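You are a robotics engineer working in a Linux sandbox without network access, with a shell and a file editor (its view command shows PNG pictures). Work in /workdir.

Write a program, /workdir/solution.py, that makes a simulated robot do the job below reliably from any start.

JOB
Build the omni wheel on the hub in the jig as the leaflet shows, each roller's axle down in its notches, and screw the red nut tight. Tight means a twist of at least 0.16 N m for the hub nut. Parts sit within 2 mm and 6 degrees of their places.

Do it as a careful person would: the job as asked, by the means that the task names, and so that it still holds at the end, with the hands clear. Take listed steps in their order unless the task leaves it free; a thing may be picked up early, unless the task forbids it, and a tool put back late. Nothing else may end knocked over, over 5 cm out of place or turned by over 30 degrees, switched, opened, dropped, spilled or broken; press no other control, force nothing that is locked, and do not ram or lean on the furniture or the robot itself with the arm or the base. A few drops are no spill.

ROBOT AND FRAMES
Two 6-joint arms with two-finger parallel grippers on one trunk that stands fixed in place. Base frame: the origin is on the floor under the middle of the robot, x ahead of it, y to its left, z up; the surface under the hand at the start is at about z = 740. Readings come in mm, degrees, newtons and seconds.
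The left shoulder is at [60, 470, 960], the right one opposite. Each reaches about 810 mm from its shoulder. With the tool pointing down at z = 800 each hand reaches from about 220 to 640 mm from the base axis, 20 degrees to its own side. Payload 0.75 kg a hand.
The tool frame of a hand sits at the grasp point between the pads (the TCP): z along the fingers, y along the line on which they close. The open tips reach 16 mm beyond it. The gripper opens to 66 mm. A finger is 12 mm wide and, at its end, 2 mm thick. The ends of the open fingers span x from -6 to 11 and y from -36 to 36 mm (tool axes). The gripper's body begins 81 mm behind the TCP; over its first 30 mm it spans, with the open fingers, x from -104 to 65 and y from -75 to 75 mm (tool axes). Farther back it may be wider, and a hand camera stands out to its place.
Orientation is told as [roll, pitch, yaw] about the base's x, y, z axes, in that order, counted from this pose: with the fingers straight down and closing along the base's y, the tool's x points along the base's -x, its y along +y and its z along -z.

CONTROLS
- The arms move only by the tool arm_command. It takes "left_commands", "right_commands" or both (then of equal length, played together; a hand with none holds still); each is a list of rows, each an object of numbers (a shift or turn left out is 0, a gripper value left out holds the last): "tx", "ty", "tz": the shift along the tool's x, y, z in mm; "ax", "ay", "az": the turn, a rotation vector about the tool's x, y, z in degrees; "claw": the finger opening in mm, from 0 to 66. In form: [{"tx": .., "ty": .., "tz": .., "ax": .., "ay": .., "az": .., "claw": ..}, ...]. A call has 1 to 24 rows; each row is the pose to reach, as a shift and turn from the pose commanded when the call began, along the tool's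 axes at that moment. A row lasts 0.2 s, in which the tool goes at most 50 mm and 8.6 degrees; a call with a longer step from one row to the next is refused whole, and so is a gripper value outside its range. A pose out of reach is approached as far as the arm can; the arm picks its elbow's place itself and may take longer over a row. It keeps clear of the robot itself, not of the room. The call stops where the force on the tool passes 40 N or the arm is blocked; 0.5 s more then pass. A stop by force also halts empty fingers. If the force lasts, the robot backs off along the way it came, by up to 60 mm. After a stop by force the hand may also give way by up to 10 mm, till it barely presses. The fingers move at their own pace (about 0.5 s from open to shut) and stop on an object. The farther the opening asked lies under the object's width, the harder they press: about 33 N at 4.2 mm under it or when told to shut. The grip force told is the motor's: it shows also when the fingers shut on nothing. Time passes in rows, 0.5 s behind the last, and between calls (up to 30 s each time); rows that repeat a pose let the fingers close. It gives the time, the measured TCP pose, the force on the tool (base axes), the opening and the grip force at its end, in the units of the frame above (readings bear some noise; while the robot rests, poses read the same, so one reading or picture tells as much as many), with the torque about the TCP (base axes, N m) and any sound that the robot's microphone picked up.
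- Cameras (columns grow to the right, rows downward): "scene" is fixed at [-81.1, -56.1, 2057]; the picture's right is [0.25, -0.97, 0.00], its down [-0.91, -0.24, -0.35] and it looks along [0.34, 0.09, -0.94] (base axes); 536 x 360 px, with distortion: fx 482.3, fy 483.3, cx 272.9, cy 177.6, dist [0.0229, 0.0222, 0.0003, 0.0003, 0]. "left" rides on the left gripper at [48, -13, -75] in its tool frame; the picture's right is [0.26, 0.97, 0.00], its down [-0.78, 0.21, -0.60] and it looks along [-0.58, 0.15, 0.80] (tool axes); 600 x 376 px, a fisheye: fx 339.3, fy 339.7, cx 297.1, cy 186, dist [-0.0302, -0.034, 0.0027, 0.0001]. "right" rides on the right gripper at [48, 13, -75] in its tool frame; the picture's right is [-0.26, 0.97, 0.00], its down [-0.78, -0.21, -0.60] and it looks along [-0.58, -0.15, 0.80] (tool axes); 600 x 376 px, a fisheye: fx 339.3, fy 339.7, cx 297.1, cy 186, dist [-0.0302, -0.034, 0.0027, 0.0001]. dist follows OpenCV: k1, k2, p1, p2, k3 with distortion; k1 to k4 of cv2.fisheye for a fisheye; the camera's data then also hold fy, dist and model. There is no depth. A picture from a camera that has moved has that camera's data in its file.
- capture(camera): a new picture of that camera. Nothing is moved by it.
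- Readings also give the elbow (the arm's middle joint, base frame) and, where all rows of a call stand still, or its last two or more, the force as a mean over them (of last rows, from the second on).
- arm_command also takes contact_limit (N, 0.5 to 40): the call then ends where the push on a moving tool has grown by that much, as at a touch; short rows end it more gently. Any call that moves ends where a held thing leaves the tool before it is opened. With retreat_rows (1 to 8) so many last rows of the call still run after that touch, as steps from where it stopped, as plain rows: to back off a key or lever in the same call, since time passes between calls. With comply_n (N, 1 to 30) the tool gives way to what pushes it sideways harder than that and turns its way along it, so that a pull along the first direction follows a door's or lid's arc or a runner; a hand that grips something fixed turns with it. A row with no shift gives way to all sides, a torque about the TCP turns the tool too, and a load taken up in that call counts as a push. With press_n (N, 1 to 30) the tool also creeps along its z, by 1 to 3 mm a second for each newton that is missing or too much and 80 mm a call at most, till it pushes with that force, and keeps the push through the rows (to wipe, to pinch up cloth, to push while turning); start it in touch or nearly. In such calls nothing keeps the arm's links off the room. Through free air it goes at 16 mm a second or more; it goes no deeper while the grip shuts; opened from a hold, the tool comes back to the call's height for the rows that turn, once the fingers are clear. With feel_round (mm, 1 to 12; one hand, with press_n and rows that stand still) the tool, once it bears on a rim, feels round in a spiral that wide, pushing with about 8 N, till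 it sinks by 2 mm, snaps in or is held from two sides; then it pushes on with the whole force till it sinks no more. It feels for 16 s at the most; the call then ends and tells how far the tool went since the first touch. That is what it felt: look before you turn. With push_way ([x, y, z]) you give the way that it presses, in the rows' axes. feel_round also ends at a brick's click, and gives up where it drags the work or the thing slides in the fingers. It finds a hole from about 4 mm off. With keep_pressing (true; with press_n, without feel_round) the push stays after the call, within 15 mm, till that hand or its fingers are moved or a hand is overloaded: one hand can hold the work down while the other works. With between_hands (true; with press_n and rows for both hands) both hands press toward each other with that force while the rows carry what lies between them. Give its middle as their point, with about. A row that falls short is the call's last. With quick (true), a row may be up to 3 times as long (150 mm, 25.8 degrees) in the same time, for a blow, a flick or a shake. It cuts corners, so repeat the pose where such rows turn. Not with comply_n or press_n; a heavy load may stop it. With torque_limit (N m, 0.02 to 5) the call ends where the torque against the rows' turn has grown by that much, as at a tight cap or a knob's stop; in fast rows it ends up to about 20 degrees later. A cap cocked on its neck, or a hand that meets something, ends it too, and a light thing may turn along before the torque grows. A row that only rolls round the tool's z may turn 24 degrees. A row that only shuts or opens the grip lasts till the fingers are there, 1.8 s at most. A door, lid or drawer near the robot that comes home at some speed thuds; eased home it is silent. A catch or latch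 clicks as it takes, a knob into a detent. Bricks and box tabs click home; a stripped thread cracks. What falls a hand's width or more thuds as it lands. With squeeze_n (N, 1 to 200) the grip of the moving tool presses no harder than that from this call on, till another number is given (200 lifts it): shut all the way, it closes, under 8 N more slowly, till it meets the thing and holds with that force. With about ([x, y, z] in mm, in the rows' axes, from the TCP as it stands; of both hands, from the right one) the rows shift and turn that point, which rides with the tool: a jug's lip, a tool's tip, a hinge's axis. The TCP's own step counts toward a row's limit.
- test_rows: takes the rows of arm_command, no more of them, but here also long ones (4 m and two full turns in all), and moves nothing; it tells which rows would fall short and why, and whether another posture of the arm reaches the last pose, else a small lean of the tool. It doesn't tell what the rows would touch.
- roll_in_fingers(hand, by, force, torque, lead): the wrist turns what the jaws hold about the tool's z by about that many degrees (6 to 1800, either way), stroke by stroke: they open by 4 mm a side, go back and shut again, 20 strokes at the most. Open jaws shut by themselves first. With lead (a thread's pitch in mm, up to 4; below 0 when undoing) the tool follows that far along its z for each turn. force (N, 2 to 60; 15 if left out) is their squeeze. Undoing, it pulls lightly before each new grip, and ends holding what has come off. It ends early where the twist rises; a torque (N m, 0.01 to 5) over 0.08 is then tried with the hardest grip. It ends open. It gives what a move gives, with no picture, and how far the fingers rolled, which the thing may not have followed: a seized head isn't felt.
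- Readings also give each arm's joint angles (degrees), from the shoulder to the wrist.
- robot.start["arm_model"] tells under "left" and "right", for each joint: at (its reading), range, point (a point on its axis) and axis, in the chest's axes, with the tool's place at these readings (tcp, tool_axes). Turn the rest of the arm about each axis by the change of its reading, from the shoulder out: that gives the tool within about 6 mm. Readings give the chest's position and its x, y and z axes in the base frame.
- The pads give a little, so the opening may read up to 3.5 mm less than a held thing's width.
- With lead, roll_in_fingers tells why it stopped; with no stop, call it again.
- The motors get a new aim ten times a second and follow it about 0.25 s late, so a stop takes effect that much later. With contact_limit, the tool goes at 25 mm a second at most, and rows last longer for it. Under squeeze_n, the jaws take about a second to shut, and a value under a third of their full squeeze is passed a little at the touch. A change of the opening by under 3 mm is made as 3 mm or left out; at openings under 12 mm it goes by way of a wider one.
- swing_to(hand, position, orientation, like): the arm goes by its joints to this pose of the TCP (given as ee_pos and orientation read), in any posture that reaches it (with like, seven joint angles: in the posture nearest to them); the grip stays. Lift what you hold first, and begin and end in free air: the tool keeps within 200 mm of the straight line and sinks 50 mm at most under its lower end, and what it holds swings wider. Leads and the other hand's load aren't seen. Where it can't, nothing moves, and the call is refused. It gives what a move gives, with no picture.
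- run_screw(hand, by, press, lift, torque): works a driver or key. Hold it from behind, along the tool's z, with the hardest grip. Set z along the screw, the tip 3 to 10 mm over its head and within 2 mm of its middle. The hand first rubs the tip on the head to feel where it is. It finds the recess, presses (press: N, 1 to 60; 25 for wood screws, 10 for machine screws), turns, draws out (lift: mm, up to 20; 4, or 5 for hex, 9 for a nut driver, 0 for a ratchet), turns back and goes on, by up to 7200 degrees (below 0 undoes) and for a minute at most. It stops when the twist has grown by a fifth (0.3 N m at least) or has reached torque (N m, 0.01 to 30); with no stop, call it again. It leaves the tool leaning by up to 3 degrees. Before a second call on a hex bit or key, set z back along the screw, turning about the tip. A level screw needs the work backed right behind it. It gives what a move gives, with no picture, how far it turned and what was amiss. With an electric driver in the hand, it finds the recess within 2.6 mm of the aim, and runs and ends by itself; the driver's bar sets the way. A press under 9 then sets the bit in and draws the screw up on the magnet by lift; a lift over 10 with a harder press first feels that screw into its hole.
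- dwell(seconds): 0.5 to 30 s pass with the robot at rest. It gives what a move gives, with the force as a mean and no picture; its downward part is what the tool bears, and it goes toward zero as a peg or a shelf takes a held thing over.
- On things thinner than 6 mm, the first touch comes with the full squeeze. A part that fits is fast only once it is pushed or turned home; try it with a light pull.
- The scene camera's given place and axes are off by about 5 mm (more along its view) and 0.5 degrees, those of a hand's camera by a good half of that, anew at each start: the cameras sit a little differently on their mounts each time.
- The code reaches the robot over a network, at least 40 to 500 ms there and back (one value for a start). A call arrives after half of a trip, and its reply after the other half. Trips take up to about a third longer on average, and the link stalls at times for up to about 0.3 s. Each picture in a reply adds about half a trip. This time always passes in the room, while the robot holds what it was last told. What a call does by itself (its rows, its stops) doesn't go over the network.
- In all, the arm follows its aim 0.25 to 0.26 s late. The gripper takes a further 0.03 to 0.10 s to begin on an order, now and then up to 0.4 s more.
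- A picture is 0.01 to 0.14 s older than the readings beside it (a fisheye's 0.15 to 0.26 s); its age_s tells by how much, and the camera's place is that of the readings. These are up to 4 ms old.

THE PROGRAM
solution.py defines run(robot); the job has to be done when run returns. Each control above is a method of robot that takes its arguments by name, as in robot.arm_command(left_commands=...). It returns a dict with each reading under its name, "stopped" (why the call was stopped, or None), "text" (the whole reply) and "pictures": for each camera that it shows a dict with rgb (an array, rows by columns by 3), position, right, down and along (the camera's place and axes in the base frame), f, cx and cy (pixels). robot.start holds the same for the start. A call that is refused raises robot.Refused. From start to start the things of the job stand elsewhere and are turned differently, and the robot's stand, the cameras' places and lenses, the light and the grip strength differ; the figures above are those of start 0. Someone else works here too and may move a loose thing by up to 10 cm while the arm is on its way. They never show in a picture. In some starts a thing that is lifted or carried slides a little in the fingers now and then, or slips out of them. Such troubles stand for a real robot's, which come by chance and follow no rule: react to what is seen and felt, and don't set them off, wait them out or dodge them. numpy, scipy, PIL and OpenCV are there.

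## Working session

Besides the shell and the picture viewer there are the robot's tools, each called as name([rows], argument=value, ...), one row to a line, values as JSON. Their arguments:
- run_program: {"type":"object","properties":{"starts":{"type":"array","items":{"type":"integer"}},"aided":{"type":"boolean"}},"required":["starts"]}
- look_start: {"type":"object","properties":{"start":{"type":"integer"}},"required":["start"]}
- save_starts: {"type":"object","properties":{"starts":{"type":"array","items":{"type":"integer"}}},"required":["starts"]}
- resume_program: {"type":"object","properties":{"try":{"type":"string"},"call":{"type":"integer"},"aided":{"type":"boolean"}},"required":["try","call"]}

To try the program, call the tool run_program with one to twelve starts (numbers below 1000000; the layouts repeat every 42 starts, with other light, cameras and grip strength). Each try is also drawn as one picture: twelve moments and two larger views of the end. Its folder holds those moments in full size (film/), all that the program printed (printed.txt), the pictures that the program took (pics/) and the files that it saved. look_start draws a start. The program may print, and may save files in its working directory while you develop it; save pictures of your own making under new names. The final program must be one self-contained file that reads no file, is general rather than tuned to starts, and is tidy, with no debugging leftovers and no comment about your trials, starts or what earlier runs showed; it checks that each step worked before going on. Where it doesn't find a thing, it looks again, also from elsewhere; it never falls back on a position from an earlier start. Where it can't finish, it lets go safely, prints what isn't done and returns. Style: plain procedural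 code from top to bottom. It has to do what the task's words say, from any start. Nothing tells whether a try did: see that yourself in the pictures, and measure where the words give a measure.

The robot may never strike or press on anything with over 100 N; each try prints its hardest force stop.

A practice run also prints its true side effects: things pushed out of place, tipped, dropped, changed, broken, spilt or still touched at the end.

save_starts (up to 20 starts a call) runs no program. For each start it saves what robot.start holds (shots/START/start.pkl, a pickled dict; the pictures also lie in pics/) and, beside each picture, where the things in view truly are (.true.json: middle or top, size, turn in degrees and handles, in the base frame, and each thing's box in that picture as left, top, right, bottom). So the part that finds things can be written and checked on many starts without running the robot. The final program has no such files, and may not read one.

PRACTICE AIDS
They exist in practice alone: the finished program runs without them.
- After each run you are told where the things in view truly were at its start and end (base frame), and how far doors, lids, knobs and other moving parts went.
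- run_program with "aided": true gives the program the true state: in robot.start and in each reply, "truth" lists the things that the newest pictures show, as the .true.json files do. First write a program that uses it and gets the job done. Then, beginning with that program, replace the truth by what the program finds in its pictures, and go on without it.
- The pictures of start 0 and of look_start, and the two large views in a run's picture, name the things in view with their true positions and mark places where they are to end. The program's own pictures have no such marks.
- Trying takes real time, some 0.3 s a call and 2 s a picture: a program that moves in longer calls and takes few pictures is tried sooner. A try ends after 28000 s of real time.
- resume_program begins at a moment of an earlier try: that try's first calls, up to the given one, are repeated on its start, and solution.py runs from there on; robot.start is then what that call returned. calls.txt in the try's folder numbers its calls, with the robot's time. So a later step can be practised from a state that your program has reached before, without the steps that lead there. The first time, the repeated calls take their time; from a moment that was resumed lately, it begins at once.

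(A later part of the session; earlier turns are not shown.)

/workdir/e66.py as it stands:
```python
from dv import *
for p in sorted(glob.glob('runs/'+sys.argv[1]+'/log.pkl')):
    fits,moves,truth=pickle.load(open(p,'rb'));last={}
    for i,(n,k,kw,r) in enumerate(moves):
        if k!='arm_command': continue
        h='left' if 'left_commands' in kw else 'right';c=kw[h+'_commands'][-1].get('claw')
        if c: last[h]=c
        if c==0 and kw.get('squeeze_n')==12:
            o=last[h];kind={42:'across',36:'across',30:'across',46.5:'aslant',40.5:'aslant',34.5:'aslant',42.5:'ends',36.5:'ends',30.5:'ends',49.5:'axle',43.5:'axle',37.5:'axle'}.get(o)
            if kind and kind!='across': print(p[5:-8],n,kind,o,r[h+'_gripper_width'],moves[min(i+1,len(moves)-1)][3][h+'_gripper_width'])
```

```bash
cd /workdir && awk '$1>=22 && $1<=78' runs/047_start1017/log.txt | grep -v "nudge\|fit roller" | cut -c1-170; python3 e66.py '047*'
```

```text
  22    60 === checkpoint 1
  22    60 fetch_from_behind_hub
  22    60  examine roller[638.  20. 752.] 50
  24    69   travel left <[610.3  47.1 804.5] y153.1 t35.0> err [-2.1  0.5 -1. ] [ 0.2  0.4 -0.2] j [-35.  71.  37. -12.  39.   3.] True
  25    69  -> True
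  25    69  take roller[639.  23. 752.] plan(left 23.8 w24 None)
  26    83   travel left <[615.4  52.7 792.9] y81.3 t45.7> err [-0.9 -0.7 -1.5] [ 0.1 -0.2 -0.3] j [-31.  70.  47. -43.  27.  91.] True
  28    88   travel left <[622.3  52.1 789.5] y81.0 t44.5> err [-1.5  0.5 -2.5] [ 0.5  0.1 -0.1] j [-30.  73.  39. -40.  35.  88.] True
  33    96   glide left [638.1  26.7 755.2] [ 0.3 -0.6 -0.7] 8 -> 8.0
  39   104   glide left [638.1  26.7 755.2] [ 0.3 -0.6 -0.7] 0.3 -> -0.1
  40   107   set_claw left 0 -> None
  41   109   move_straight left [ 0.  0. 25.] -> True
  42   109  -> True
  42   109  put_down left <[330.   0. 752.] y144.0 t0.0>
  43   115   travel left <[329.1  -7.2 787.7] y131.7 t17.1> err [-3.1  0.   0.9] [-0.2  0.   0. ] j [-66.  64.  47.  15.  76. -20.] True
  50   124   glide left [330.   0. 752.] [-0. -0. -1.] -14 -> -2.1
  50   124   let_go left
  51   126    set_claw left 40.6 -> None
  52   128    move_straight left [ 0.  0. 32.] -> True
  52   128  take roller[625.  -4. 752.] plan(left 17.3 w28 None)
  53   137   travel left <[596.5  15.  787.9] y154.2 t47.2> err [-1.1  3.   1.3] [ 0.2 -0.1  0.3] j [-40.  68.  50.  13.  15. -23.] True
  60   146   glide left [626.8  -1.2 750.6] [ 0.6 -0.4 -0.7] 8 -> 7.8
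  63   150   glide left [626.8  -1.2 750.6] [ 0.6 -0.4 -0.7] 0.3 -> 0.2
  64   152   set_claw left 0 -> None
  65   155   move_straight left [ 0.  0. 25.] -> True
  66   155  -> True
  66   155  put_down left <[316. -66. 752.] y144.0 t0.0>
  67   159   !! arm_command stopped in row 6 (left hand): the held thing left the tool; the commanded pose is now the measured one []
  68   160   travel left <[320.8 -61.4 783.1] y101.8 t38.6> err [190.2  41.6  77.9] [  7.3 -14.5  41.2] j [-44.  60.  46. -11.  43.  10.] False
  68   160 locate notched plate
  68   160  examine notched plate[ 372. -256.  740.] 80
  70   169   travel left <[ 180.8  578.3 1009.5] y-134.0 t1.4> err [ 0.8 -0.4  2.8] [-0.2 -0.1 -0.1] j [ 45. -25. 119.  -0.  86.   0.] True
  72   177   travel right <[ 358.2 -264.   834.3] y-150.0 t5.0> err [-0.3  0.1  0. ] [-0.1 -0.2  0. ] j [ 34.  24. 108.   4.  42.   3.] True
  73   177   fit notched plate #73 728 0.93 d [ 4.8  6.1 -2.6] own [ 7.7 -1.1 -2.6] rot [-0.8  0.4  1.1]
  73   177  -> True
  73   177 -> notched plate[ 377. -250.  740.]
  73   177 plan_move notched plate[ 377. -250.  740.] [.] -> plan(right 1.2 w34 <[491.2 -27.1 771.8] y0.7 t0.0>)
  73   177 rehearse plan(right 1.2 w34 <[491.2 -27.1 771.8] y0.7 t0.0>)
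  74   183  travel right <[481.7 -35.2 869.3] y-139.3 t15.0> err [-0.   1.   3.2] [ 0.3 -0.1  0.2] j [46. 58. 42.  2. 64.  7.] True
  75   183  fit hub #75 245 0.77 d [-0.7 -0.8 -2.1] own [-0.7 -0.8 -2.1] rot [-0.6  0.4  0.3]
  76   186  travel right <[488.2 -29.6 837.4] y-139.3 t15.0> err [-2.9 -0.7 -1. ] [-0.4  0.2  0.1] j [46. 63. 40.  1. 62.  7.] True
  77   186  fit hub #77 297 0.78 d [-0.1 -0.1  0.6] own [-0.1 -0.1  0.6] rot [-0.1  0.2 -0.2]
  77   186 -> True
  77   186 take notched plate[ 377. -250.  740.] plan(right 1.2 w34 <[491.2 -27.1 771.8] y0.7 t0.0>)
  78   192  travel right <[ 378.3 -259.   797.9] y-78.9 t14.2> err [2.4 2.7 2.8] [ 0.  -0.6  0.5] j [ 26.  33. 104.  25.  42. -92.] True
047_start1017 40 ends 42.5 21.6 21.6
047_start1017 64 aslant 46.5 27.0 26.8
047_start1017 168 axle 49.5 21.6 21.4
047_start1019 41 aslant 46.5 24.9 24.9
047_start1021 40 ends 42.5 21.4 21.4
047_start1021 408 axle 49.5 28.5 28.5
047_start1024 45 ends 42.5 21.4 21.4
047_start1025 40 aslant 46.5 28.4 27.4
047_start1025 155 axle 49.5 28.4 28.4
047_start1026 165 axle 49.5 32.5 32.5
047_start135 36 aslant 34.5 28.3 28.3
047_start135 60 aslant 46.5 28.3 28.3
047_start135 243 axle 49.5 32.2 21.6
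047_start51 59 aslant 46.5 29.1 29.1
047_start51 296 axle 49.5 32.5 32.5
```

```bash
cd /workdir && wc -l src/*.py && cat src/j_job.py
```

```text
  148 src/a_geom.py
  188 src/b_parts.py
  198 src/c_vision.py
  130 src/d_survey.py
  229 src/e_motion.py
  148 src/f_plan.py
  275 src/g_look.py
  259 src/h_handle.py
   97 src/i_nut.py
  120 src/j_job.py
   77 src/z_dev.py
 1869 total
# ------------------------------------------------------------------ the job

def prepare(robot):
    job.robot, job.things, job.fixtures, job.letdowns = robot, [], [], []
    job.arms = {hand: SimpleNamespace(turn=np.eye(3), offset=np.zeros(3), sway=0, parked=True, held=None) for hand in HANDS}
    note_readings(robot.start)
    for hand, arm in job.arms.items():
        arm.told_mount = arm.mount = inv(arm.reading) @ camera_pose(robot.start["pictures"][hand])
        arm.berth = park_pose(hand, robot.start["pictures"]["scene"]["position"])
    for hand in HANDS:
        swing_aside(hand)
    find_hub()
    survey()


def pockets(plate):
    return plate.pose @ spin("z", np.arange(0, 360, 45)) @ shift(SEAT)


def pick_cost(roller):
    return min(easiest_picks(hand, roller).costs.min() for hand in HANDS)


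def behind_hub(roller):
    place = roller.pose[:3, 3]
    return norm(place - job.hub.pose[:3, 3]) < 170 and min(norm((place - SHOULDERS[hand])[:2]) for hand in HANDS) > 645


def fetch_from_behind_hub():
    """Moves the rollers that the wheel is going to put out of reach to better places, the easiest first."""
    wheel = make_thing(NOTCHED, job.hub.pose @ shift(UP * FLANGE_TOP))
    wheel.measured = wheel.fitted = True
    for _ in range(12):
        far = [roller for roller in loose(ROLLER) if behind_hub(roller) and (roller.measured or examine(roller, ROLLER.viewing))]
        far = sorted(((pick_cost(roller), roller) for roller in far), key=lambda entry: entry[0])
        job.things.append(wheel)
        hindered = [roller for cost, roller in far if pick_cost(roller) > min(cost + 3, 9)]
        seats = [make_seat(roller, frame) for roller in hindered[:1] for frame in pockets(wheel)]
        forget(wheel)
        if not hindered:
            return
        plan = plan_relay(hindered[0], seats)
        if not np.isfinite(plan.cost):
            for roller in hindered:
                roller.give = min(roller.give + 3, 9)
        elif take(hindered[0], plan):
            put_down(plan.hand, plan.spot)
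        else:
            job.letdowns.append(plan.pick)


def mount_notched_plate():
    fetch_from_behind_hub()
    bring(NOTCHED, [job.hub.pose @ shift(UP * FLANGE_TOP)], seat_plate)


def fitted_rollers():
    return [thing for thing in job.things if thing.fitted and thing.model is ROLLER]


def mount_roller():
    empty = [seat for seat in pockets(job.top) if all(norm(seat - roller.pose) > 10 for roller in fitted_rollers())]
    bring(ROLLER, empty, seat_roller)


def inspect_rollers():
    """Looks the wheel over; tells whether all eight rollers are down in their notches."""
    hand, view = go_and_look(job.top.pose[:3, 3], 85)
    seen = sight_wheel(hand, view, 16)
    for roller in [roller for roller in fitted_rollers() if not (seen and roller_in_seat(view, roller, roller.pose))]:
        check_roller(*go_and_look(roller.pose[:3, 3], 50), roller, roller.pose)
    return len(fitted_rollers()) == 8


def mount_rollers():
    for _ in range(14):
        if len(fitted_rollers()) == 8 and inspect_rollers():
            return
        mount_roller()
    raise Trouble("the rollers would not stay in their notches")


def mount_star_plate():
    bring(STAR, [job.top.pose @ shift(UP * NOTCHED_HEIGHT)], seat_plate)


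def mount_nut():
    seat = job.top.pose @ shift(UP * STAR_HEIGHT)
    for _ in range(3):
        nut = bring(NUT, [seat], start_nut)
        if screw_nut(nut, seat):
            return
        nut.pose = shift(UP * -8) @ seat
        seek_on_wheel(*go_and_look(seat[:3, 3], 70), nut)
    raise Trouble("the nut would not stay on the stud")


def clear_hands():
    """Lays down what the hands still hold and parks them."""
    for hand in HANDS:
        if holding(hand):
            put_down(hand)
        park(hand)


def run(robot):
    steps = [("the notched plate", mount_notched_plate), ("the rollers", mount_rollers),
             ("the star plate", mount_star_plate), ("the nut", mount_nut)]
    try:
        prepare(robot)
        while steps:
            steps[0][1]()
            steps.pop(0)
        print("The wheel is built and its nut is tight.")
    except (Trouble, robot.Refused) as trouble:
        print("Stopped: %s. Not done: %s." % (trouble, ", ".join(name for name, _ in steps)))
    try:
        clear_hands()
    except robot.Refused as refusal:
        print("The hands could not be cleared: %s." % refusal)
```

```bash
cd /workdir && cat src/h_handle.py
```

```text
# ------------------------------------------------------------------ taking and putting

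def holding(hand):
    """Tells whether the hand still has its load; a lost one has to be found again, under the hand at first."""
    arm, thing = job.arms[hand], job.arms[hand].held
    if thing and arm.opening < 17:
        place = lead_point(hand)
        thing.pose, thing.measured = shift((*place[:2], floor_under(place) + thing.model.lift)), False
        arm.held = None
    return arm.held is not None


def backed(tool, distance):
    return tool @ shift((0, 0, -distance))


def take(thing, plan):
    """Takes the thing as planned and lifts it a little; tells whether the hand has it."""
    hand, grasp = plan.hand, plan.grasp
    arm = job.arms[hand]
    use(hand)
    thing.pose = plan.pick @ inv(grasp)
    for attempt in range(3):
        before = thing.pose
        if not travel(hand, backed(before @ grasp, 30 if attempt else 36), plan.opening):
            thing.measured = False
            return False
        if not measure(hand, look(hand), thing, 24) or norm(turn_between(thing.pose @ grasp, plan.pick)) > 12:
            return False
        if norm((thing.pose - before)[:3, 3]) < 4 and norm(turn_between(thing.pose, before)) < 3:
            break
    tool = thing.pose @ grasp
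    glide(hand, placed(tool, TIPS), tool[:3, 2], 8, stride=6)
    if abs(glide(hand, placed(tool, TIPS), tool[:3, 2], 0.3, stride=3, steer=0.3)) < 3:
        set_claw(hand, 0, squeeze_n=12)
    if abs(arm.opening - plan.width + 1) > 4.5:
        set_claw(hand, plan.opening)
        move_straight(hand, -30 * tool[:3, 2])
        thing.measured = False
        return False
    arm.held, arm.in_hand, arm.source = thing, inv(tool_now(hand)) @ thing.pose, thing.pose
    arm.in_hand[1, 3] = 0
    move_straight(hand, 25 * UP)
    if holding(hand):
        measure_in_hand(hand, look(hand))
    return holding(hand)


def let_go(hand):
    """Opens the fingers as widely as there is room for, and lifts them off the thing."""
    arm, tool = job.arms[hand], tool_now(hand)
    thing, openings = arm.held, arm.opening + 1 + SPARES
    thing.pose = tool @ arm.in_hand
    rooms = [clearance(tool[None], gripper_points(opening), solids_around(hand, thing, thing.pose), 2)[0] for opening in openings]
    set_claw(hand, openings[np.argmax(rooms + 0.15 * SPARES)])
    arm.held = None
    move_straight(hand, 32 * UP)


def present_grasp(hand):
    arm = job.arms[hand]
    return make_grasps([inv(arm.in_hand)], arm.opening + 1)


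def tool_for(hand, frame):
    """The cost and the tool's pose for putting the hand's load at frame."""
    options = place_options(hand, job.arms[hand].held, frame, present_grasp(hand))
    return options.costs[0], options.tools[0]


def put_down(hand, choice=None):
    """Lays the hand's load on the table: at the chosen pose, else at a free spot, else where it was taken."""
    arm, thing = job.arms[hand], job.arms[hand].held
    frame, (cost, tool) = choice, tool_for(hand, choice) if choice is not None else (np.inf, None)
    if not np.isfinite(cost):
        frame, (cost, tool) = min(((spot, tool_for(hand, spot)) for spot in free_spots(thing)),
                                  key=lambda option: option[1][0], default=(None, (np.inf, None)))
    if not np.isfinite(cost):
        frame, tool = arm.source, arm.source @ inv(arm.in_hand)
    travel(hand, shift(UP * 18) @ tool)
    if holding(hand):
        glide(hand, frame[:3, 3], -UP, -14, stride=4, push=4)
    if holding(hand):
        let_go(hand)
        thing.pose = shift(np.r_[thing.pose[:2, 3], frame[2, 3]])
        thing.measured, thing.moves, thing.give = False, thing.moves + 1, 0.0


def watch_load(hand, reach=4):
    """Takes a look at the wheel and at the load; tells whether both were seen."""
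    if not holding(hand):
        return False
    view = look(hand)
    return all([sight_wheel(hand, view, reach), measure_in_hand(hand, view)])


def hover(hand, frame, height):
    """Brings the load to this height over frame, and straightens it there; tells whether it is there."""
    arm = job.arms[hand]
    axis = arm.held.model.axis
    arm.turn, arm.offset = arm.at_wheel
    for attempt in range(5):
        tool = frame @ inv(arm.in_hand)
        if not np.isfinite(posture_costs(hand, tool[None])[0]):
            return False
        travel(hand, shift(UP * (height + 12 * (attempt == 0))) @ tool)
        seen = watch_load(hand, 20 if attempt == 0 else 8)
        if not arm.held:
            return False
        askew = np.degrees(norm(np.cross(arm.held.pose[:3, axis], frame[:3, axis])))
        if seen and attempt and norm((arm.held.pose - frame)[:2, 3]) < 3 + 1.5 * attempt and askew < 1.5 + 0.5 * attempt:
            return True
    return False


def line_up(hand, seat, height, play):
    """Lowers the load to this height over its seat, and steers it to within the play along the seat's x and y."""
    glide(hand, seat[:3, 3], -UP, height + 1, stride=4, steer=0.7)
    for _ in range(7):
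        watch_load(hand)
        error = placed(inv(seat), lead_point(hand))
        if not job.arms[hand].held or (abs(error[:2]) < play).all() and error[2] < height + 2.5:
            break
        nudge(hand, seat[:3, :3] @ (-0.7 * error[0], -0.7 * error[1], 0.6 * (height - error[2])))
    return holding(hand)


def seat_roller(roller, plan):
    """Lowers the roller into its pocket; tells whether its axle is then down in the notches."""
    hand, seat = plan.hand, plan.seat.pose
    for _ in range(4):
        cost, tool = tool_for(hand, seat)
        if not (np.isfinite(cost) and hover(hand, tool @ job.arms[hand].in_hand, 28) and line_up(hand, seat, 15.5, (1.6, 0.7))):
            return False
        for height in (9.5, 2):
            glide(hand, seat[:3, 3], -UP, height, stride=3, steer=0.4, push=3)
            watch_load(hand)
            radial, _, short = placed(inv(seat), lead_point(hand))
            if not holding(hand) or short > height + 3.2:
                break
        if not holding(hand):
            return False
        if short < 5.5 and abs(radial) < 2.5:
            let_go(hand)
            return check_roller(hand, look(hand), roller, seat)
        move_straight(hand, (30 - short) * UP)
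        if not holding(hand):
            return False
    return False


def roller_in_seat(view, roller, seat):
    """Tells whether the view shows the barrel in this seat, and steel, not the blue floor, in its notches."""
    roller.pose = seat
    blockers, steel = in_the_way(roller), []
    for side in (1, -1):
        points = placed(seat, grid([0], side * np.linspace(13, 15.7, 4), [1]))
        points = in_sight(view, points, blockers + solids_at(seat, ROLLER.solids[1:]))
        if len(points) > 1:
            colours = sampled(view.smooth, project(view, points + spread(0.8, 0.8)[:, None, None] * seat[:3, 0])).mean(1)
            steel.append((colours[:, 0] > 0.7 * colours[:, 2]).any())
    seen = fit(view, FLANKS, seat, blockers, (1, 0.01, 0.2, 0.01, 0.01, 0.2), (4, 3, 2, 2))
    least_count, least_share = (8, 0.4) if steel else (20, 0.8)
    return all(steel) and seen.count >= least_count and seen.share > least_share and norm((seen.pose - seat)[:3, 3]) < 1.3


def check_roller(hand, view, roller, seat):
    """Looks, if need be from several places, whether the roller is in its seat; if not, notes where it is."""
    for distance in (45, 70, None):
        roller.fitted = sight_wheel(hand, view, 12) and roller_in_seat(view, roller, seat)
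        if roller.fitted:
            return True
        if distance:
            hand, view = go_and_look(seat[:3, 3], distance)
    roller.pose = shift(UP * 6) @ seat
    seek_on_wheel(hand, view, roller)
    return False


def rehearse(plan):
    """Sights the wheel with the empty hand in the posture in which the plate will hide it."""
    use(plan.hand)
    arm = job.arms[plan.hand]
    arm.turn, arm.offset = arm.at_wheel
    over_shank = shift(UP * (job.hub.pose[2, 3] + SHANK_TOP - plan.seat.pose[2, 3])) @ plan.place
    for distance, reach in ((45, 20), (12, 8)):
        travel(plan.hand, backed(over_shank, distance), 56)
        if not sight_wheel(plan.hand, look(plan.hand), reach):
            return False
    return True


def seat_plate(plate, plan):
    """Lowers the plate over the stud onto the square shank; tells whether it then lies flat on its seat."""
    hand, seat = plan.hand, plan.seat.pose
    arm = job.arms[hand]
    frame = plan.place @ inv(plan.grasp)
    shank_top = job.hub.pose[2, 3] + SHANK_TOP - seat[2, 3]
    arm.turn, arm.offset = arm.at_wheel
    for attempt in range(4):
        travel(hand, shift(UP * (shank_top + 24)) @ frame @ inv(arm.in_hand))
        if not holding(hand) or not measure_in_hand(hand, look(hand)):
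            return False
        if norm(turn_between(plate.pose, frame)) < 1 + 0.3 * attempt and norm((plate.pose - frame)[:2, 3]) < 3:
            break
    glide(hand, seat[:3, 3], -UP, shank_top + 0.5)
    short = glide(hand, seat[:3, 3], -UP, 0.5, steer=0, push=12)
    if not holding(hand):
        return False
    if short > shank_top - 6:
        move_straight(hand, (shank_top + 24 - short) * UP)
        return False
    let_go(hand)
    plate.pose, plate.fitted, job.top = frame, True, plate
    for tolerance in (1.4, 2.0, 2.5, 2.5):
        if plate_is_down(hand, plate, tolerance):
            return True
        press_plate(hand, plan)
    raise Trouble("the %s sticks on the hub" % plate.model.name)


def plate_is_down(hand, plate, tolerance):
    """Measures how far the hub stands out of the plate."""
    for distance in (60, 85):
        _, view = go_and_look(job.hub.pose[:3, 3] + 45 * UP, distance, [hand])
        if sight_wheel(hand, view, 16):
            seen = search(view, HUB_TOP, [job.hub.pose], grid([0], [0], spread(10, 1)), solids_at(plate.pose, plate.model.solids),
                          (0.02, 0.02, 5, 0.01, 0.01, 0.5), tries=1, blur=1.2)
            if seen.share > 0.45 and abs((seen.pose - job.hub.pose)[2, 3]) < tolerance:
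                return True
    return False


def press_plate(hand, plan):
    """Presses the plate down with the open finger tips, beside its boss."""
    travel(hand, shift(UP * 30) @ plan.place, 48)
    glide(hand, placed(plan.place, TIPS), -UP, -12, push=12)
    move_straight(hand, 32 * UP)


def bring(model, frames, seat_it):
    """Brings a part of this kind to one of the frames and seats it; gives the part."""
    is_plate = model in (NOTCHED, STAR)
    for attempt in range(16):
        thing = locate(model)
        plan = plan_move(thing, [make_seat(thing, frame, 1 + is_plate * (1 + attempt)) for frame in frames])
        if not np.isfinite(plan.cost):
            thing.give = min(thing.give + 3, 9)
            job.letdowns.append(thing.pose)
        elif (not (plan.seat and is_plate) or rehearse(plan)) and take(thing, plan):
            if plan.seat and seat_it(thing, plan):
                return thing
            if holding(plan.hand):
                put_down(plan.hand, None if plan.seat else plan.spot)
        else:
            job.letdowns.append(plan.pick)
    raise Trouble("the %s would not go into place" % model.name)
```

```bash
cd /workdir && cat src/g_look.py
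```

```text
# ------------------------------------------------------------------ looking with the hands' cameras

def make_thing(model, frame):
    return SimpleNamespace(model=model, pose=frame, measured=False, fitted=False, moves=0, give=0.0)


def loose(model=None):
    return [thing for thing in job.things if not thing.fitted and model in (None, thing.model)]


def forget(thing):
    job.things = [other for other in job.things if other is not thing]


def in_the_way(thing):
    """The solids of the things that may hide part of this one."""
    near = [other for other in job.things if other is not thing and other.measured
            and norm(other.pose[:3, 3] - thing.pose[:3, 3]) < 130]
    return [body for other in near for body in solids_at(other.pose, other.model.solids)]


def look(hand):
    arm = job.arms[hand]
    picture = job.robot.capture(camera=hand)["pictures"][hand]
    arm.reading = camera_pose(picture) @ inv(arm.told_mount)
    tool = tool_now(hand)
    if arm.held:
        arm.held.pose = tool @ arm.in_hand
    return make_view(picture, tool @ arm.mount, solids_at(tool, finger_solids(arm.opening + 3 * bool(arm.held))))


def recalibrate(hand, view, change):
    """Moves the arm's true pose, with its view and its load, by a change in the base frame."""
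    arm = job.arms[hand]
    tool = change @ tool_now(hand)
    arm.turn, arm.offset = change[:3, :3] @ arm.turn, tool[:3, 3] - arm.reading[:3, 3]
    view.camera, view.blockers = change @ view.camera, solids_at(change, view.blockers)
    if arm.held:
        arm.held.pose = tool @ arm.in_hand


def find_fingers(hand, view):
    """Learns how the camera really sits on the hand from where it sees the fingers."""
    arm, tool = job.arms[hand], tool_now(hand)
    view.blockers = []
    seen = search(view, finger_edges(arm.opening), [tool], grid(*[spread(7, 1)] * 3), [], (5, 5, 5, 0.2, 0.2, 0.2))
    if seen.share > 0.5:
        arm.mount = inv(seen.pose) @ view.camera
    view.camera, view.blockers = tool @ arm.mount, solids_at(tool, finger_solids(arm.opening))


def find_near(view, thing, reach, yaws=(0,)):
    """Looks for the thing within reach of where it is believed to be, but not at another's place; gives its pose or None."""
    model, blockers = thing.model, in_the_way(thing)
    others = [other for other in job.things if other.model is model and other is not thing]
    shifts = grid(spread(reach, 2), spread(reach, 2), spread(min(reach, 16), 8))
    for other in others:
        shifts = shifts[norm((thing.pose[:3, 3] + shifts - other.pose[:3, 3])[:, :2], axis=1) > 17]
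    if not len(shifts):
        return None
    seen = search(view, model, [turned(thing.pose, UP * yaw) for yaw in yaws], shifts, blockers, model.doubt,
                  tries=4 if reach > 6 else 1, blur=2.0 if reach > 6 else 1.2)
    least_share = model.least_share
    if model is ROLLER and seen.count:
        sure = confirm_roller(view, seen, thing.pose, shifts, blockers)
        seen = seen if on_wheel(thing) and not sure.count else sure
        least_share += 0.04 if on_wheel(thing) else -0.06 * (axle_contrast(view, seen.pose, blockers) > 0.8)
    surer = [other for other in others if other.fitted or other.measured and not thing.measured]
    if any(norm((other.pose - seen.pose)[:3, 3]) < 15 for other in surer):
        return None
    if model is NUT and not looks_red(view, seen.pose, blockers):
        return None
    return seen.pose if seen.share > (0.73 if far_from_hub(seen.pose[:3, 3]) else least_share) and seen.count > 18 else None


def sight_wheel(hand, view, reach):
    """Corrects the arm's true pose by the newest plate of the wheel, or by the bare hub."""
    seen = find_near(view, job.top, reach) if view else None
    if seen is not None:
        recalibrate(hand, view, job.top.pose @ inv(seen))
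        job.arms[hand].at_wheel = job.arms[hand].turn, job.arms[hand].offset
    return seen is not None


def measure(hand, view, thing, reach):
    """Measures a loose thing, and takes the arm's height from the surface that it lies on."""
    arm = job.arms[hand]
    seen = find_near(view, thing, reach, (0,) if thing.measured else thing.model.yaws)
    thing.measured = seen is not None and abs(arm.offset[2] + (thing.pose - seen)[2, 3] - arm.at_wheel[1][2]) < 16
    if thing.measured:
        rise = UP * (thing.pose - seen)[2, 3]
        recalibrate(hand, view, shift(rise))
        thing.pose = shift(rise) @ seen
    return thing.measured


def measure_in_hand(hand, view):
    """Measures how the hand holds its load, if that has clearly changed; tells whether the load was seen."""
    def agreement(frame):
        return fit(view, WHOLE_ROLLER if thing.model is ROLLER else thing.model, frame, blockers, (0.001,) * 6, (2,))

    arm = job.arms[hand]
    thing, blockers = arm.held, in_the_way(arm.held)
    kept = agreement(thing.pose)
    for reach, tilts, blur in ((2, [0], 1.2), (8, spread(16, 8), 2.0)):
        guesses = thing.pose @ inv(arm.in_hand) @ shift(TIPS) @ spin("y", tilts) @ shift(-TIPS) @ arm.in_hand
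        seen = search(view, thing.model, guesses, grid(*[spread(reach, 2)] * 3), blockers, thing.model.doubt_in_hand,
                      tries=1 + reach // 3, blur=blur)
        count = agreement(seen.pose).count
        if seen.share > 0.48 and count > 1.1 * kept.count + 3:
            thing.pose, arm.in_hand = seen.pose, inv(tool_now(hand)) @ seen.pose
            return True
        if kept.share > 0.35 and count < 1.5 * kept.count:
            return True
    return False


def go_and_look(place, distance, hands=HANDS):
    """Views the place with the hand that has the easier way there; gives the hand and its view."""
    for extra in (0, 40, 80, 130):
        options = [(*viewpoint(hand, place, distance + extra), hand) for hand in hands]
        cost, tool, hand = min(options, key=lambda option: option[0] + job.arms[option[2]].parked)
        if cost < 12:
            use(hand)
            travel(hand, tool, 50)
            return hand, look(hand)
    return None, None


def look_at_table(place, distance):
    """Views a place on the table, with the arms' true poses as they were last found at the wheel."""
    for arm in job.arms.values():
        arm.turn, arm.offset = arm.at_wheel
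    return go_and_look(place, distance)


def scene_view():
    for hand in HANDS:
        park(hand)
    picture = job.robot.capture(camera="scene")["pictures"]["scene"]
    return make_view(picture, camera_pose(picture))


def far_from_hub(place):
    return norm((place - job.hub.pose[:3, 3])[:2]) > 340


def on_wheel(thing):
    return thing.pose[2, 3] > TABLE + FLANGE_TOP


def doubts(thing):
    """How many reasons there are to try the other parts of its kind first."""
    place = thing.pose[:3, 3]
    return sum(norm(place[:2] - other[:2, 3]) < 24 for other in job.letdowns) + 1.5 * far_from_hub(place) - 3 * on_wheel(thing)


def note_spots(spots):
    """Adds the spotted parts that are not known yet."""
    for model, place in spots:
        if all(norm(thing.pose[:2, 3] - place[:2]) > 22 for thing in loose(model)):
            job.things.append(make_thing(model, shift(place)))


def survey():
    """Maps the table anew with the scene camera; parts that are still in place, or out of its sight, are kept as they are."""
    view = scene_view()
    map_table(view)
    spots = spot_parts(view)
    for thing in loose():
        spotted = any(model is thing.model and norm(thing.pose[:2, 3] - place[:2]) < 20 for model, place in spots)
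        if not (thing.measured and spotted or on_wheel(thing) or out_of_sight(view, thing.pose[:2, 3])):
            forget(thing)
    note_spots(spots)


def sweep_table(model, start):
    """Looks for parts of this kind with the hands' cameras, all round the hub from this bearing on."""
    for step in circle(1, 6, start) * (120, 210):
        hand, view = look_at_table(np.r_[job.hub.pose[:2, 3] + step, TABLE], 170)
        if hand:
            note_spots([spot for spot in spot_parts(view) if spot[0] is model])


def find_hub():
    """Finds the hub with the scene camera, else with a hand's, and learns each arm's true pose from seeing it up close."""
    view = scene_view()
    map_table(view)
    for place in (None, (440, 0, TABLE), (440, 140, TABLE), (440, -140, TABLE)):
        view = go_and_look(np.array(place), 220)[1] if place else view
        for frame in spot_hubs(view) if view else ():
            job.hub = job.top = make_thing(HUB, frame)
            job.hub.measured = job.hub.fitted = True
            job.things = [job.hub]
            if all(calibrate(hand) for hand in sorted(HANDS, key=lambda hand: norm(frame[:3, 3] - SHOULDERS[hand]))):
                return
            for arm in job.arms.values():
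                arm.turn, arm.offset = np.eye(3), np.zeros(3)
    raise Trouble("the hub was not found")


def calibrate(hand):
    hub = job.hub
    hand, view = go_and_look(hub.pose[:3, 3] + 45 * UP, 90, [hand])
    if not hand:
        return False
    find_fingers(hand, view)
    seen = find_near(view, hub, 44, np.add.outer((0, 90), spread(8, 4)).ravel())
    if seen is None:
        return False
    if abs(turn_between(hub.pose, seen)[2]) > 45:
        hub.pose = hub.pose @ spin("z", 90)
    recalibrate(hand, view, hub.pose @ inv(seen))
    hand, view = go_and_look(hub.pose[:3, 3] + 45 * UP, 60, [hand])
    return bool(hand) and sight_wheel(hand, view, 16)


def examine(thing, distance):
    """Measures a spotted part and its neighbours; a part that is not there is forgotten."""
    spot = thing.pose
    hand, view = look_at_table(spot[:3, 3], distance + 70 * far_from_hub(spot[:3, 3]))
    if not (hand and measure(hand, view, thing, 30)):
        job.letdowns.append(spot)
        forget(thing)
        return False
    for other in loose():
        apart = norm(other.pose[:2, 3] - thing.pose[:2, 3])
        if not other.measured and apart < 95:
            if other.model is thing.model and apart < 15:  # the neighbour was measured instead, so the two change places
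                other.pose = spot
            seen = find_near(view, other, 22, other.model.yaws)
            if seen is not None and abs(seen[2, 3] - other.pose[2, 3]) < 5:
                other.pose, other.measured = shift(UP * (other.pose[2, 3] - seen[2, 3])) @ seen, True
    return True


def seek_on_wheel(hand, view, thing):
    """Notes where on the wheel a part has fallen; one that is not there is forgotten."""
    thing.fitted = False
    thing.pose = find_near(view, thing, 44, thing.model.yaws) if sight_wheel(hand, view, 16) else None
    thing.measured = thing.pose is not None
    if not thing.measured:
        forget(thing)
    return thing.measured


def search_wheel(model):
    """Looks over the wheel for a loose part of this kind; gives the part or None."""
    for place in placed(job.top.pose, level(circle(35, 3), 10 + model.lift)) if job.top is not job.hub else ():
        hand, view = go_and_look(place, 70)
        job.things.append(make_thing(model, shift(place)))
        if seek_on_wheel(hand, view, job.things[-1]):
            return job.things[-1]
    return None


def locate(model):
    """A loose part of this kind that a hand's camera has measured; each round looks harder and accepts more doubt."""
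    for effort, limit in enumerate((1, 3, np.inf, np.inf, np.inf)):
        if effort:
            survey()
        if effort > 1:
            if not any(on_wheel(thing) for thing in loose(model)):
                search_wheel(model)
            sweep_table(model, 20 * effort)
        for thing in sorted(loose(model), key=doubts)[:None if effort else 1]:
            if doubts(thing) < limit:
                if thing.measured or examine(thing, model.viewing + 25 * (effort % 2)):
                    return thing
                fallen = norm((thing.pose - job.hub.pose)[:2, 3]) < 80 and search_wheel(model)
                if fallen:
                    return fallen
    raise Trouble("no loose %s was found" % model.name)
```

```bash
cd /workdir && cat src/a_geom.py src/b_parts.py
```

```text
"""Builds the omni wheel on the hub in the jig: notched plate, eight rollers, star plate, nut.

The scene camera maps the table. Each part is then measured with a hand camera by fitting its
outline, taken, measured again in the fingers and lowered into place against a fresh measurement
of the wheel. Lengths are in mm, angles in degrees, and poses are 4 x 4 matrices.
"""
from types import SimpleNamespace

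import cv2
import numpy as np
from numpy.linalg import inv, norm
from scipy.spatial import ConvexHull
from scipy.spatial.transform import Rotation

TABLE = 740.0
UP = np.array([0.0, 0.0, 1.0])
HANDS = ("left", "right")
SHOULDERS = {"left": np.array([60.0, 470.0, 960.0]), "right": np.array([60.0, -470.0, 960.0])}

job = SimpleNamespace()  # all that is known about the robot and the table during a run


class Trouble(Exception):
    """The job cannot be carried on."""


# ------------------------------------------------------------------ poses and solids

def pose(rotation=np.eye(3), place=(0, 0, 0)):
    frame = np.zeros(np.broadcast_shapes(np.shape(rotation)[:-2], np.shape(place)[:-1]) + (4, 4))
    frame[..., :3, :3], frame[..., :3, 3], frame[..., 3, 3] = rotation, place, 1
    return frame


def shift(place):
    return pose(place=place)


def spin(axis, degrees):
    angles = np.radians(degrees)
    frame = pose(place=np.zeros(np.shape(angles) + (3,)))
    first, second = {"x": (1, 2), "y": (2, 0), "z": (0, 1)}[axis]
    frame[..., first, first] = frame[..., second, second] = np.cos(angles)
    frame[..., second, first], frame[..., first, second] = np.sin(angles), -np.sin(angles)
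    return frame


def turn_between(first, second):
    """The rotation vector, in the outer axes, that turns the first pose into the second."""
    return Rotation.from_matrix(second[:3, :3] @ first[:3, :3].T).as_rotvec(degrees=True)


def turned(frame, vector):
    """The pose turned about its own origin by a rotation vector in the outer axes."""
    return pose(Rotation.from_rotvec(vector, degrees=True).as_matrix() @ frame[:3, :3], frame[:3, 3])


def placed(frame, points):
    offset = frame[..., None, :3, 3] if frame.ndim > 2 else frame[:3, 3]
    return points @ np.swapaxes(frame[..., :3, :3], -1, -2) + offset


def unit(vectors):
    return vectors / (norm(vectors, axis=-1, keepdims=True) + 1e-12)


def grid(*axes):
    return np.stack(np.meshgrid(*axes, indexing="ij"), -1).reshape(-1, len(axes)).astype(float)


def spread(limit, step):
    return step * np.arange(-int(limit / step), int(limit / step) + 1)


def level(outline, z):
    return np.c_[np.array(outline, float), np.full(len(outline), z)]


def circle(radius, count=32, start=0.0):
    angles = np.radians(start) + np.linspace(0, 2 * np.pi, count, endpoint=False)
    return radius * np.c_[np.cos(angles), np.sin(angles)]


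def oblong(x, y):
    return np.array([(x, y), (-x, y), (-x, -y), (x, -y)], float)


def loop(outline, z):
    return level(np.vstack([outline, outline[:1]]), z)


def uprights(outline, low, high):
    return list(np.stack([level(outline, low), level(outline, high)], 1))


def solid(*corners):
    """A convex body as (planes, corners); the planes' values are negative inside it."""
    corners = np.vstack(corners).astype(float)
    return np.unique(ConvexHull(corners).equations.round(5), axis=0), corners


def prism(outline, low, high):
    return solid(level(outline, low), level(outline, high))


def solids_at(frame, solids):
    back = inv(frame)
    return [(planes @ back, placed(frame, corners)) for planes, corners in solids]


def hidden(points, eye, solids, slack):
    """Which points the solids, each shrunk by slack, hide from the eye."""
    covered = np.zeros(len(points), bool)
    for planes, _ in solids:
        rate = (eye - points) @ planes[:, :3].T + 1e-9
        crossing = -(points @ planes[:, :3].T + planes[:, 3] + slack) / rate
        covered |= np.where(rate < 0, crossing, 0).max(1).clip(0) < np.where(rate > 0, crossing, 1).min(1).clip(None, 1)
    return covered


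def clearance(tools, points, solids, enough):
    """For each tool pose, how far the points that ride on it stay from the solids, up to enough.

    Points far behind the finger tips lie far apart, so they count as balls.
    """
    radii = np.interp(points[:, 2], (-81, -20), (9, 0))
    cloud = placed(tools, points).reshape(-1, 3)
    order = np.argsort(cloud[:, 2])
    x, y, z = cloud[order].T.copy()
    gaps = np.full(len(cloud), enough + 9.0)
    for planes, corners in solids:
        low, high = corners.min(0) - enough - 9, corners.max(0) + enough + 9
        end = np.searchsorted(z, high[2])
        near = order[:end][(x[:end] > low[0]) & (x[:end] < high[0]) & (y[:end] > low[1]) & (y[:end] < high[1])]
        gaps[near] = np.minimum(gaps[near], (planes[:, :3] @ cloud[near].T + planes[:, 3:]).max(0))
    return (gaps.reshape(len(tools), len(points)) - radii).min(1).clip(None, enough)


def traced(lines, step=2.0):
    """Points along the polylines, with the direction of the line at each."""
    starts = np.vstack([line[:-1] for line in lines])
    spans = np.vstack([np.diff(line, axis=0) for line in lines])
    counts = np.maximum(1, np.round(norm(spans, axis=1) / step)).astype(int)
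    which = np.repeat(np.arange(len(starts)), counts)
    shares = np.concatenate([(np.arange(count) + 0.5) / count for count in counts])
    return starts[which] + shares[:, None] * spans[which], unit(spans)[which]


# ------------------------------------------------------------------ the parts and the gripper
# The origin of the hub, a plate or the nut is the middle of its underside; a plate's x points
# through a pocket. The origin of a roller is its middle, and its y is the axle.

FLANGE_TOP, SHANK_TOP, STUD_TOP = 31.8, 62.8, 75.7
NOTCHED_HEIGHT, STAR_HEIGHT, NUT_HEIGHT = 14.6, 16.0, 14.5
SEAT = (50.0, 0.0, 11.5)  # the middle of a roller whose axle is down in the notches
BARREL = np.array([(-10.6, 10.25), (-9.85, 11.05), (-7.5, 11.4), (-5, 11.65), (-2.5, 11.8), (0, 11.85),
                   (2.5, 11.8), (5, 11.65), (7.5, 11.4), (9.85, 11.05), (10.6, 10.25)])  # (y, radius)
TIP = 15.3  # the finger tips along the tool's z
TIPS = np.array([3.3, 0.0, TIP])  # the point midway between them, in the tool's axes
TIPS_DOWN = spin("y", 180) @ shift(-TIPS)  # the tool pointing down with that point at the origin


def part(name, lines, solids, **more):
    edges = traced(lines)
    usual = dict(radius=max((norm(corners[:, :2], axis=1).max() for _, corners in solids), default=0),
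                 edges=lambda eye: edges, dark=False, rough_grasps=[], lift=0.0, axis=2, least_share=0.55, viewing=80,
                 doubt=(15, 15, 15, 5, 5, 8), doubt_in_hand=(4, 4, 4, 5, 5, 5))
    return SimpleNamespace(name=name, solids=solids, **{**usual, **more})


def make_grasps(poses, width, risk=0.0):
    """Tool poses in a part's own axes, each with the part's width between the fingers and a cost for its risk."""
    return np.array([(tool, width, risk) for tool in poses], [("pose", float, (4, 4)), ("width", float), ("risk", float)])


def boss_grasps(height, yaws, width):
    """Grasps that take a round boss of this height by its sides, at several leans."""
    return make_grasps([shift(UP * (height + 5 * np.sin(np.radians(abs(lean))))) @ spin("z", yaw) @ spin("y", lean) @ TIPS_DOWN
                        for yaw in yaws for lean in range(-45, 50, 5)], width)


def with_mirror(half):
    """The outline of a plate's arm from its half; the arm's middle lies at 22.5 degrees."""
    half = np.array(half, float)
    return np.vstack([half, (half @ np.array([[1, 1], [1, -1]]) / np.sqrt(2))[::-1]])


def on_arm(x):
    return x, x * np.tan(np.pi / 8)


def make_plate(name, arm_lines, arm_solids, height):
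    """A plate from one of its eight arms: a disc with a round boss and a square hole."""
    turns = spin("z", np.arange(0, 360, 45))
    lines = [placed(turn, line) for turn in turns for line in arm_lines]
    lines += [loop(circle(17), height), loop(circle(17), 3.7), loop(oblong(8.15, 8.15), height)]
    solids = [body for turn in turns for body in solids_at(turn, arm_solids)]
    solids += [prism(circle(40.2, 8, 22.5), 0, 3.7), prism(circle(17, 24), 0, height)]
    return part(name, lines, solids, height=height, twins=turns[::2], bulk=prism(circle(61, 16), 0, height),
                grasps=boss_grasps(height - 8.5, range(0, 90, 10), 34), yaws=range(0, 90, 5),
                shell=np.vstack([level(circle(radius, 24), z) for radius in (20, 40, 60) for z in (0, height)]))


def make_notched_plate():
    top, side = NOTCHED_HEIGHT, 11.75
    inner = with_mirror([(33.9, side), (46.4, side), on_arm(46.4)])
    outer = with_mirror([on_arm(53.75), (53.75, side), (58.4, side), on_arm(55.5)])
    stop = with_mirror([(48, 17), (52.5, 17), on_arm(52.5)])
    foot = with_mirror([(37.2, side), (58.4, side), on_arm(55.5)])
    floor = with_mirror([(48, side), (52.5, side)])
    pocket = np.array([(37.2, -side), (37.2, side)])
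    lines = [loop(inner, top), level(outer, top), level(stop, top), level(foot, 0), level(pocket, 0), level(pocket, 3.7),
             level(floor[:2], 9.8), level(floor[2:], 9.8), *uprights(outer[[2, 5]], 0, top), *uprights(inner[[0, 5]], 3.7, top)]
    solids = [prism(inner, 0, top), prism(outer[:4], 0, top), prism(outer[4:], 0, top), prism(stop, 0, top),
              prism(np.vstack([inner, outer]), 0, 9.4)]
    return make_plate("notched plate", lines, solids, top)


def make_star_plate():
    arm = with_mirror([(37.2, 12.05), (58.5, 12.05), on_arm(55.45)])
    lines = [level(np.vstack([(37.2, -12.05), arm]), z) for z in (0, 3.85)]
    return make_plate("star plate", lines, [prism(arm, 0, 3.85)], STAR_HEIGHT)


def make_hub():
    base, block, shank, chamfer = oblong(39.8, 49.65), oblong(21.95, 21.95), oblong(8.05, 8.05), oblong(6.1, 6.1)
    lines = [loop(base, 0), loop(base, 4.7), loop(block, 4.7), loop(block, 26), *uprights(block, 4.7, 26),
             loop(circle(23.65), FLANGE_TOP), loop(shank, FLANGE_TOP), loop(shank, 60.2), *uprights(shank, FLANGE_TOP, 60.2),
             loop(chamfer, SHANK_TOP), loop(circle(4.05, 16), STUD_TOP)]
    lines += [loop(circle(3.3, 12) + bolt, 6.9) for bolt in oblong(30.1, 40.2)]
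    solids = [prism(base, 0, 4.7), prism(block, 0, 26), prism(circle(23.65, 24), 26, FLANGE_TOP),
              solid(level(shank, 0), level(shank, 60.2), level(chamfer, SHANK_TOP)),
              solid(level(circle(5, 12), 0), level(circle(5, 12), STUD_TOP - 1), level(circle(4.05, 12), STUD_TOP))]
    return part("hub", lines, solids, least_share=0.45)


def make_nut():
    """A knurled disc on a narrow collar."""
    lines = [loop(circle(16, 64), NUT_HEIGHT), loop(circle(16, 64), 5.1), loop(circle(5.45, 32), NUT_HEIGHT)]
    bulk = prism(circle(16, 24), 0, NUT_HEIGHT)
    return part("nut", lines, [prism(circle(16, 32), 5.1, NUT_HEIGHT)], twins=spin("z", np.arange(0, 360, 10)), bulk=bulk,
                grasps=boss_grasps(4.0, [0], 32), shell=bulk[1], yaws=[0], viewing=50, least_share=0.62,
                doubt=(15, 15, 15, 3, 3, 0.01), doubt_in_hand=(3, 3, 3, 3, 3, 0.01))


def make_hub_top():
    """What shows of the hub above a plate."""
    shank = oblong(8.05, 8.05)
    lines = [loop(shank, 60.2), *uprights(shank, 46, 60.2), loop(oblong(6.1, 6.1), SHANK_TOP), loop(circle(4.05, 16), STUD_TOP)]
    return part("hub top", lines, make_hub().solids)


def barrel_outline(eye, ends=True):
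    """The silhouette of a roller as the eye sees it: both flanks and the rims of its ends."""
    y, radius = BARREL[1:-1].T
    bearing, distance = np.arctan2(eye[2], eye[0]), np.hypot(eye[0], eye[2])
    graze = np.arccos(np.clip((radius + np.gradient(radius, y) * (eye[1] - y)) / distance, -1, 1))
    lines = [np.c_[radius * np.cos(bearing + side * graze), y, radius * np.sin(bearing + side * graze)] for side in (1, -1)]
    for end, (rim, shoulder) in ((-1, BARREL[:2]), (1, BARREL[:-3:-1])) if ends else ():
        beyond = end * (eye[1] - rim[0])
        y, radius = shoulder if abs(beyond) > distance else rim
        angles = bearing + np.pi * (beyond > 0) + np.linspace(-1.25, 1.25, 17)
        lines.append(np.c_[radius * np.cos(angles), np.full(17, y), radius * np.sin(angles)])
    return traced(lines, 1.2)


def roller_outline(eye):
    """The silhouette of the barrel and of the ends of its axle."""
    across = 1.5 * unit(np.cross((0, 1, 0), eye))
    axle = [np.outer((11.2, 16.2), (0, end, 0)) + side * across for end in (1, -1) for side in (1, -1)]
    return [np.vstack(pair) for pair in zip(barrel_outline(eye), traced(axle, 1.2))]


def make_roller():
    """A barrel on a thin axle. It is seated when held across the barrel; the rough grasps only serve to shift it."""
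    def rings(profile, count):
        return np.vstack([level(circle(radius, count), y)[:, [0, 2, 1]] for y, radius in profile])

    def rough(yaws, leans, height, width, risk):
        return make_grasps([spin("z", yaw) @ spin("y", lean) @ shift(UP * height) @ TIPS_DOWN
                            for yaw, lean in grid(yaws, np.outer((1, -1), leans).ravel())], width, risk)

    body, axle = solid(rings(BARREL[[0, 2, 8, 10]], 16)), solid(rings([(-16.5, 1.5), (16.5, 1.5)], 6))
    across = [spin("z", 90) @ spin("y", lean) @ shift((-lean / 25, 0, -4)) @ TIPS_DOWN for lean in range(-50, 55, 5)]
    aslant = rough((25, 40, 55, 72, 108, 125, 140, 155), range(20, 60, 5), -2, 28.5, 1.0)
    by_the_axle = rough((-16, -8, 0, 8, 16), (30, 40, 50), -2, 31.5, 1.0)
    by_the_ends = [rough(yaws, (30, 40, 50), 4.5, 24.5, risk) for yaws, risk in (((-8, 0, 8), 1.5), ((-20, 20), 7.0))]
    rolls = spin("y", np.arange(0, 360, 5))
    return part("roller", [axle[1]], [axle, body], edges=barrel_outline, dark=True, lift=12.0, axis=1,
                twins=np.vstack([rolls, rolls @ spin("z", 180)]), bulk=prism(circle(16, 12), -12, 12),
                grasps=make_grasps(across, 24), rough_grasps=[aslant, by_the_axle, *by_the_ends],
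                shell=np.vstack([body[1], axle[1]]), yaws=range(0, 180, 12), viewing=50, least_share=0.62,
                doubt=(15, 15, 15, 3, 0.01, 15), doubt_in_hand=(0.7, 3, 3, 2, 0.01, 1))


def finger_section(opening, side, back):
    """The corners of a finger's cross-section, this far back from its tip."""
    far, near = -1.35 - 0.353 * back, 8.5 + 0.198 * back
    inner, outer = opening / 2 + 0.096 * back, opening / 2 + 1.7 + 0.436 * back
    return level([(far, side * inner), (near, side * inner), (near, side * outer), (far, side * outer)], TIP - back)


def finger_solids(opening):
    """The fingers and their mounts, which hide part of a hand's picture."""
    fingers = [solid(finger_section(opening, side, 0), finger_section(opening, side, 96)) for side in (1, -1)]
    mounts = [prism(oblong(25, 12) + (2, side * (opening / 2 + 18)), -81, -47) for side in (1, -1)]
    return fingers + mounts


def finger_edges(opening):
    """The edges of the fingers that the hand's own camera sees."""
    lines = []
    for side in (1, -1):
        def edge(corner, *backs):
            return np.array([finger_section(opening, side, back)[corner] for back in backs])
        lines += [finger_section(opening, side, 0)[:2], edge(0, 1.5, 45), edge(1, 10, 30), edge(2, 2, 28)]
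    return part("fingers", lines, [])


def gripper_points(opening):
    """Points on the fingers and in their rail, the camera and the housings, for keeping them clear of things."""
    backs = (0, 1.5, 3, 5, 7.5, 10, 14, 19, 25, 32, 40, 50, 62, 78)
    sections = [finger_section(opening, side, back) for side in (1, -1) for back in backs]
    fingers = [traced([np.vstack([section, section[:1]])], 6 + (TIP - section[0, 2]) / 8)[0] for section in sections]
    boxes = [((-20, 20), (-75, 75), (-104, -81)), ((45, 65), (-25, 25), (-93, -70)),
             ((-104, -57), (-24, 24), (-136, -96)), ((-35, 25), (-30, 30), (-180, -122))]
    body = [grid(*[np.linspace(low, high, 2 + (high - low) // 21) for low, high in box]) for box in boxes]
    return np.vstack(sections + fingers + body)


HUB, HUB_TOP, NOTCHED, STAR = make_hub(), make_hub_top(), make_notched_plate(), make_star_plate()
NUT, ROLLER = make_nut(), make_roller()
FLANKS = SimpleNamespace(**{**vars(ROLLER), "edges": lambda eye: barrel_outline(eye, ends=False)})  # of a seated roller
WHOLE_ROLLER = SimpleNamespace(**{**vars(ROLLER), "edges": roller_outline, "dark": False, "doubt": (15, 15, 15, 15, 0.01, 15)})
```

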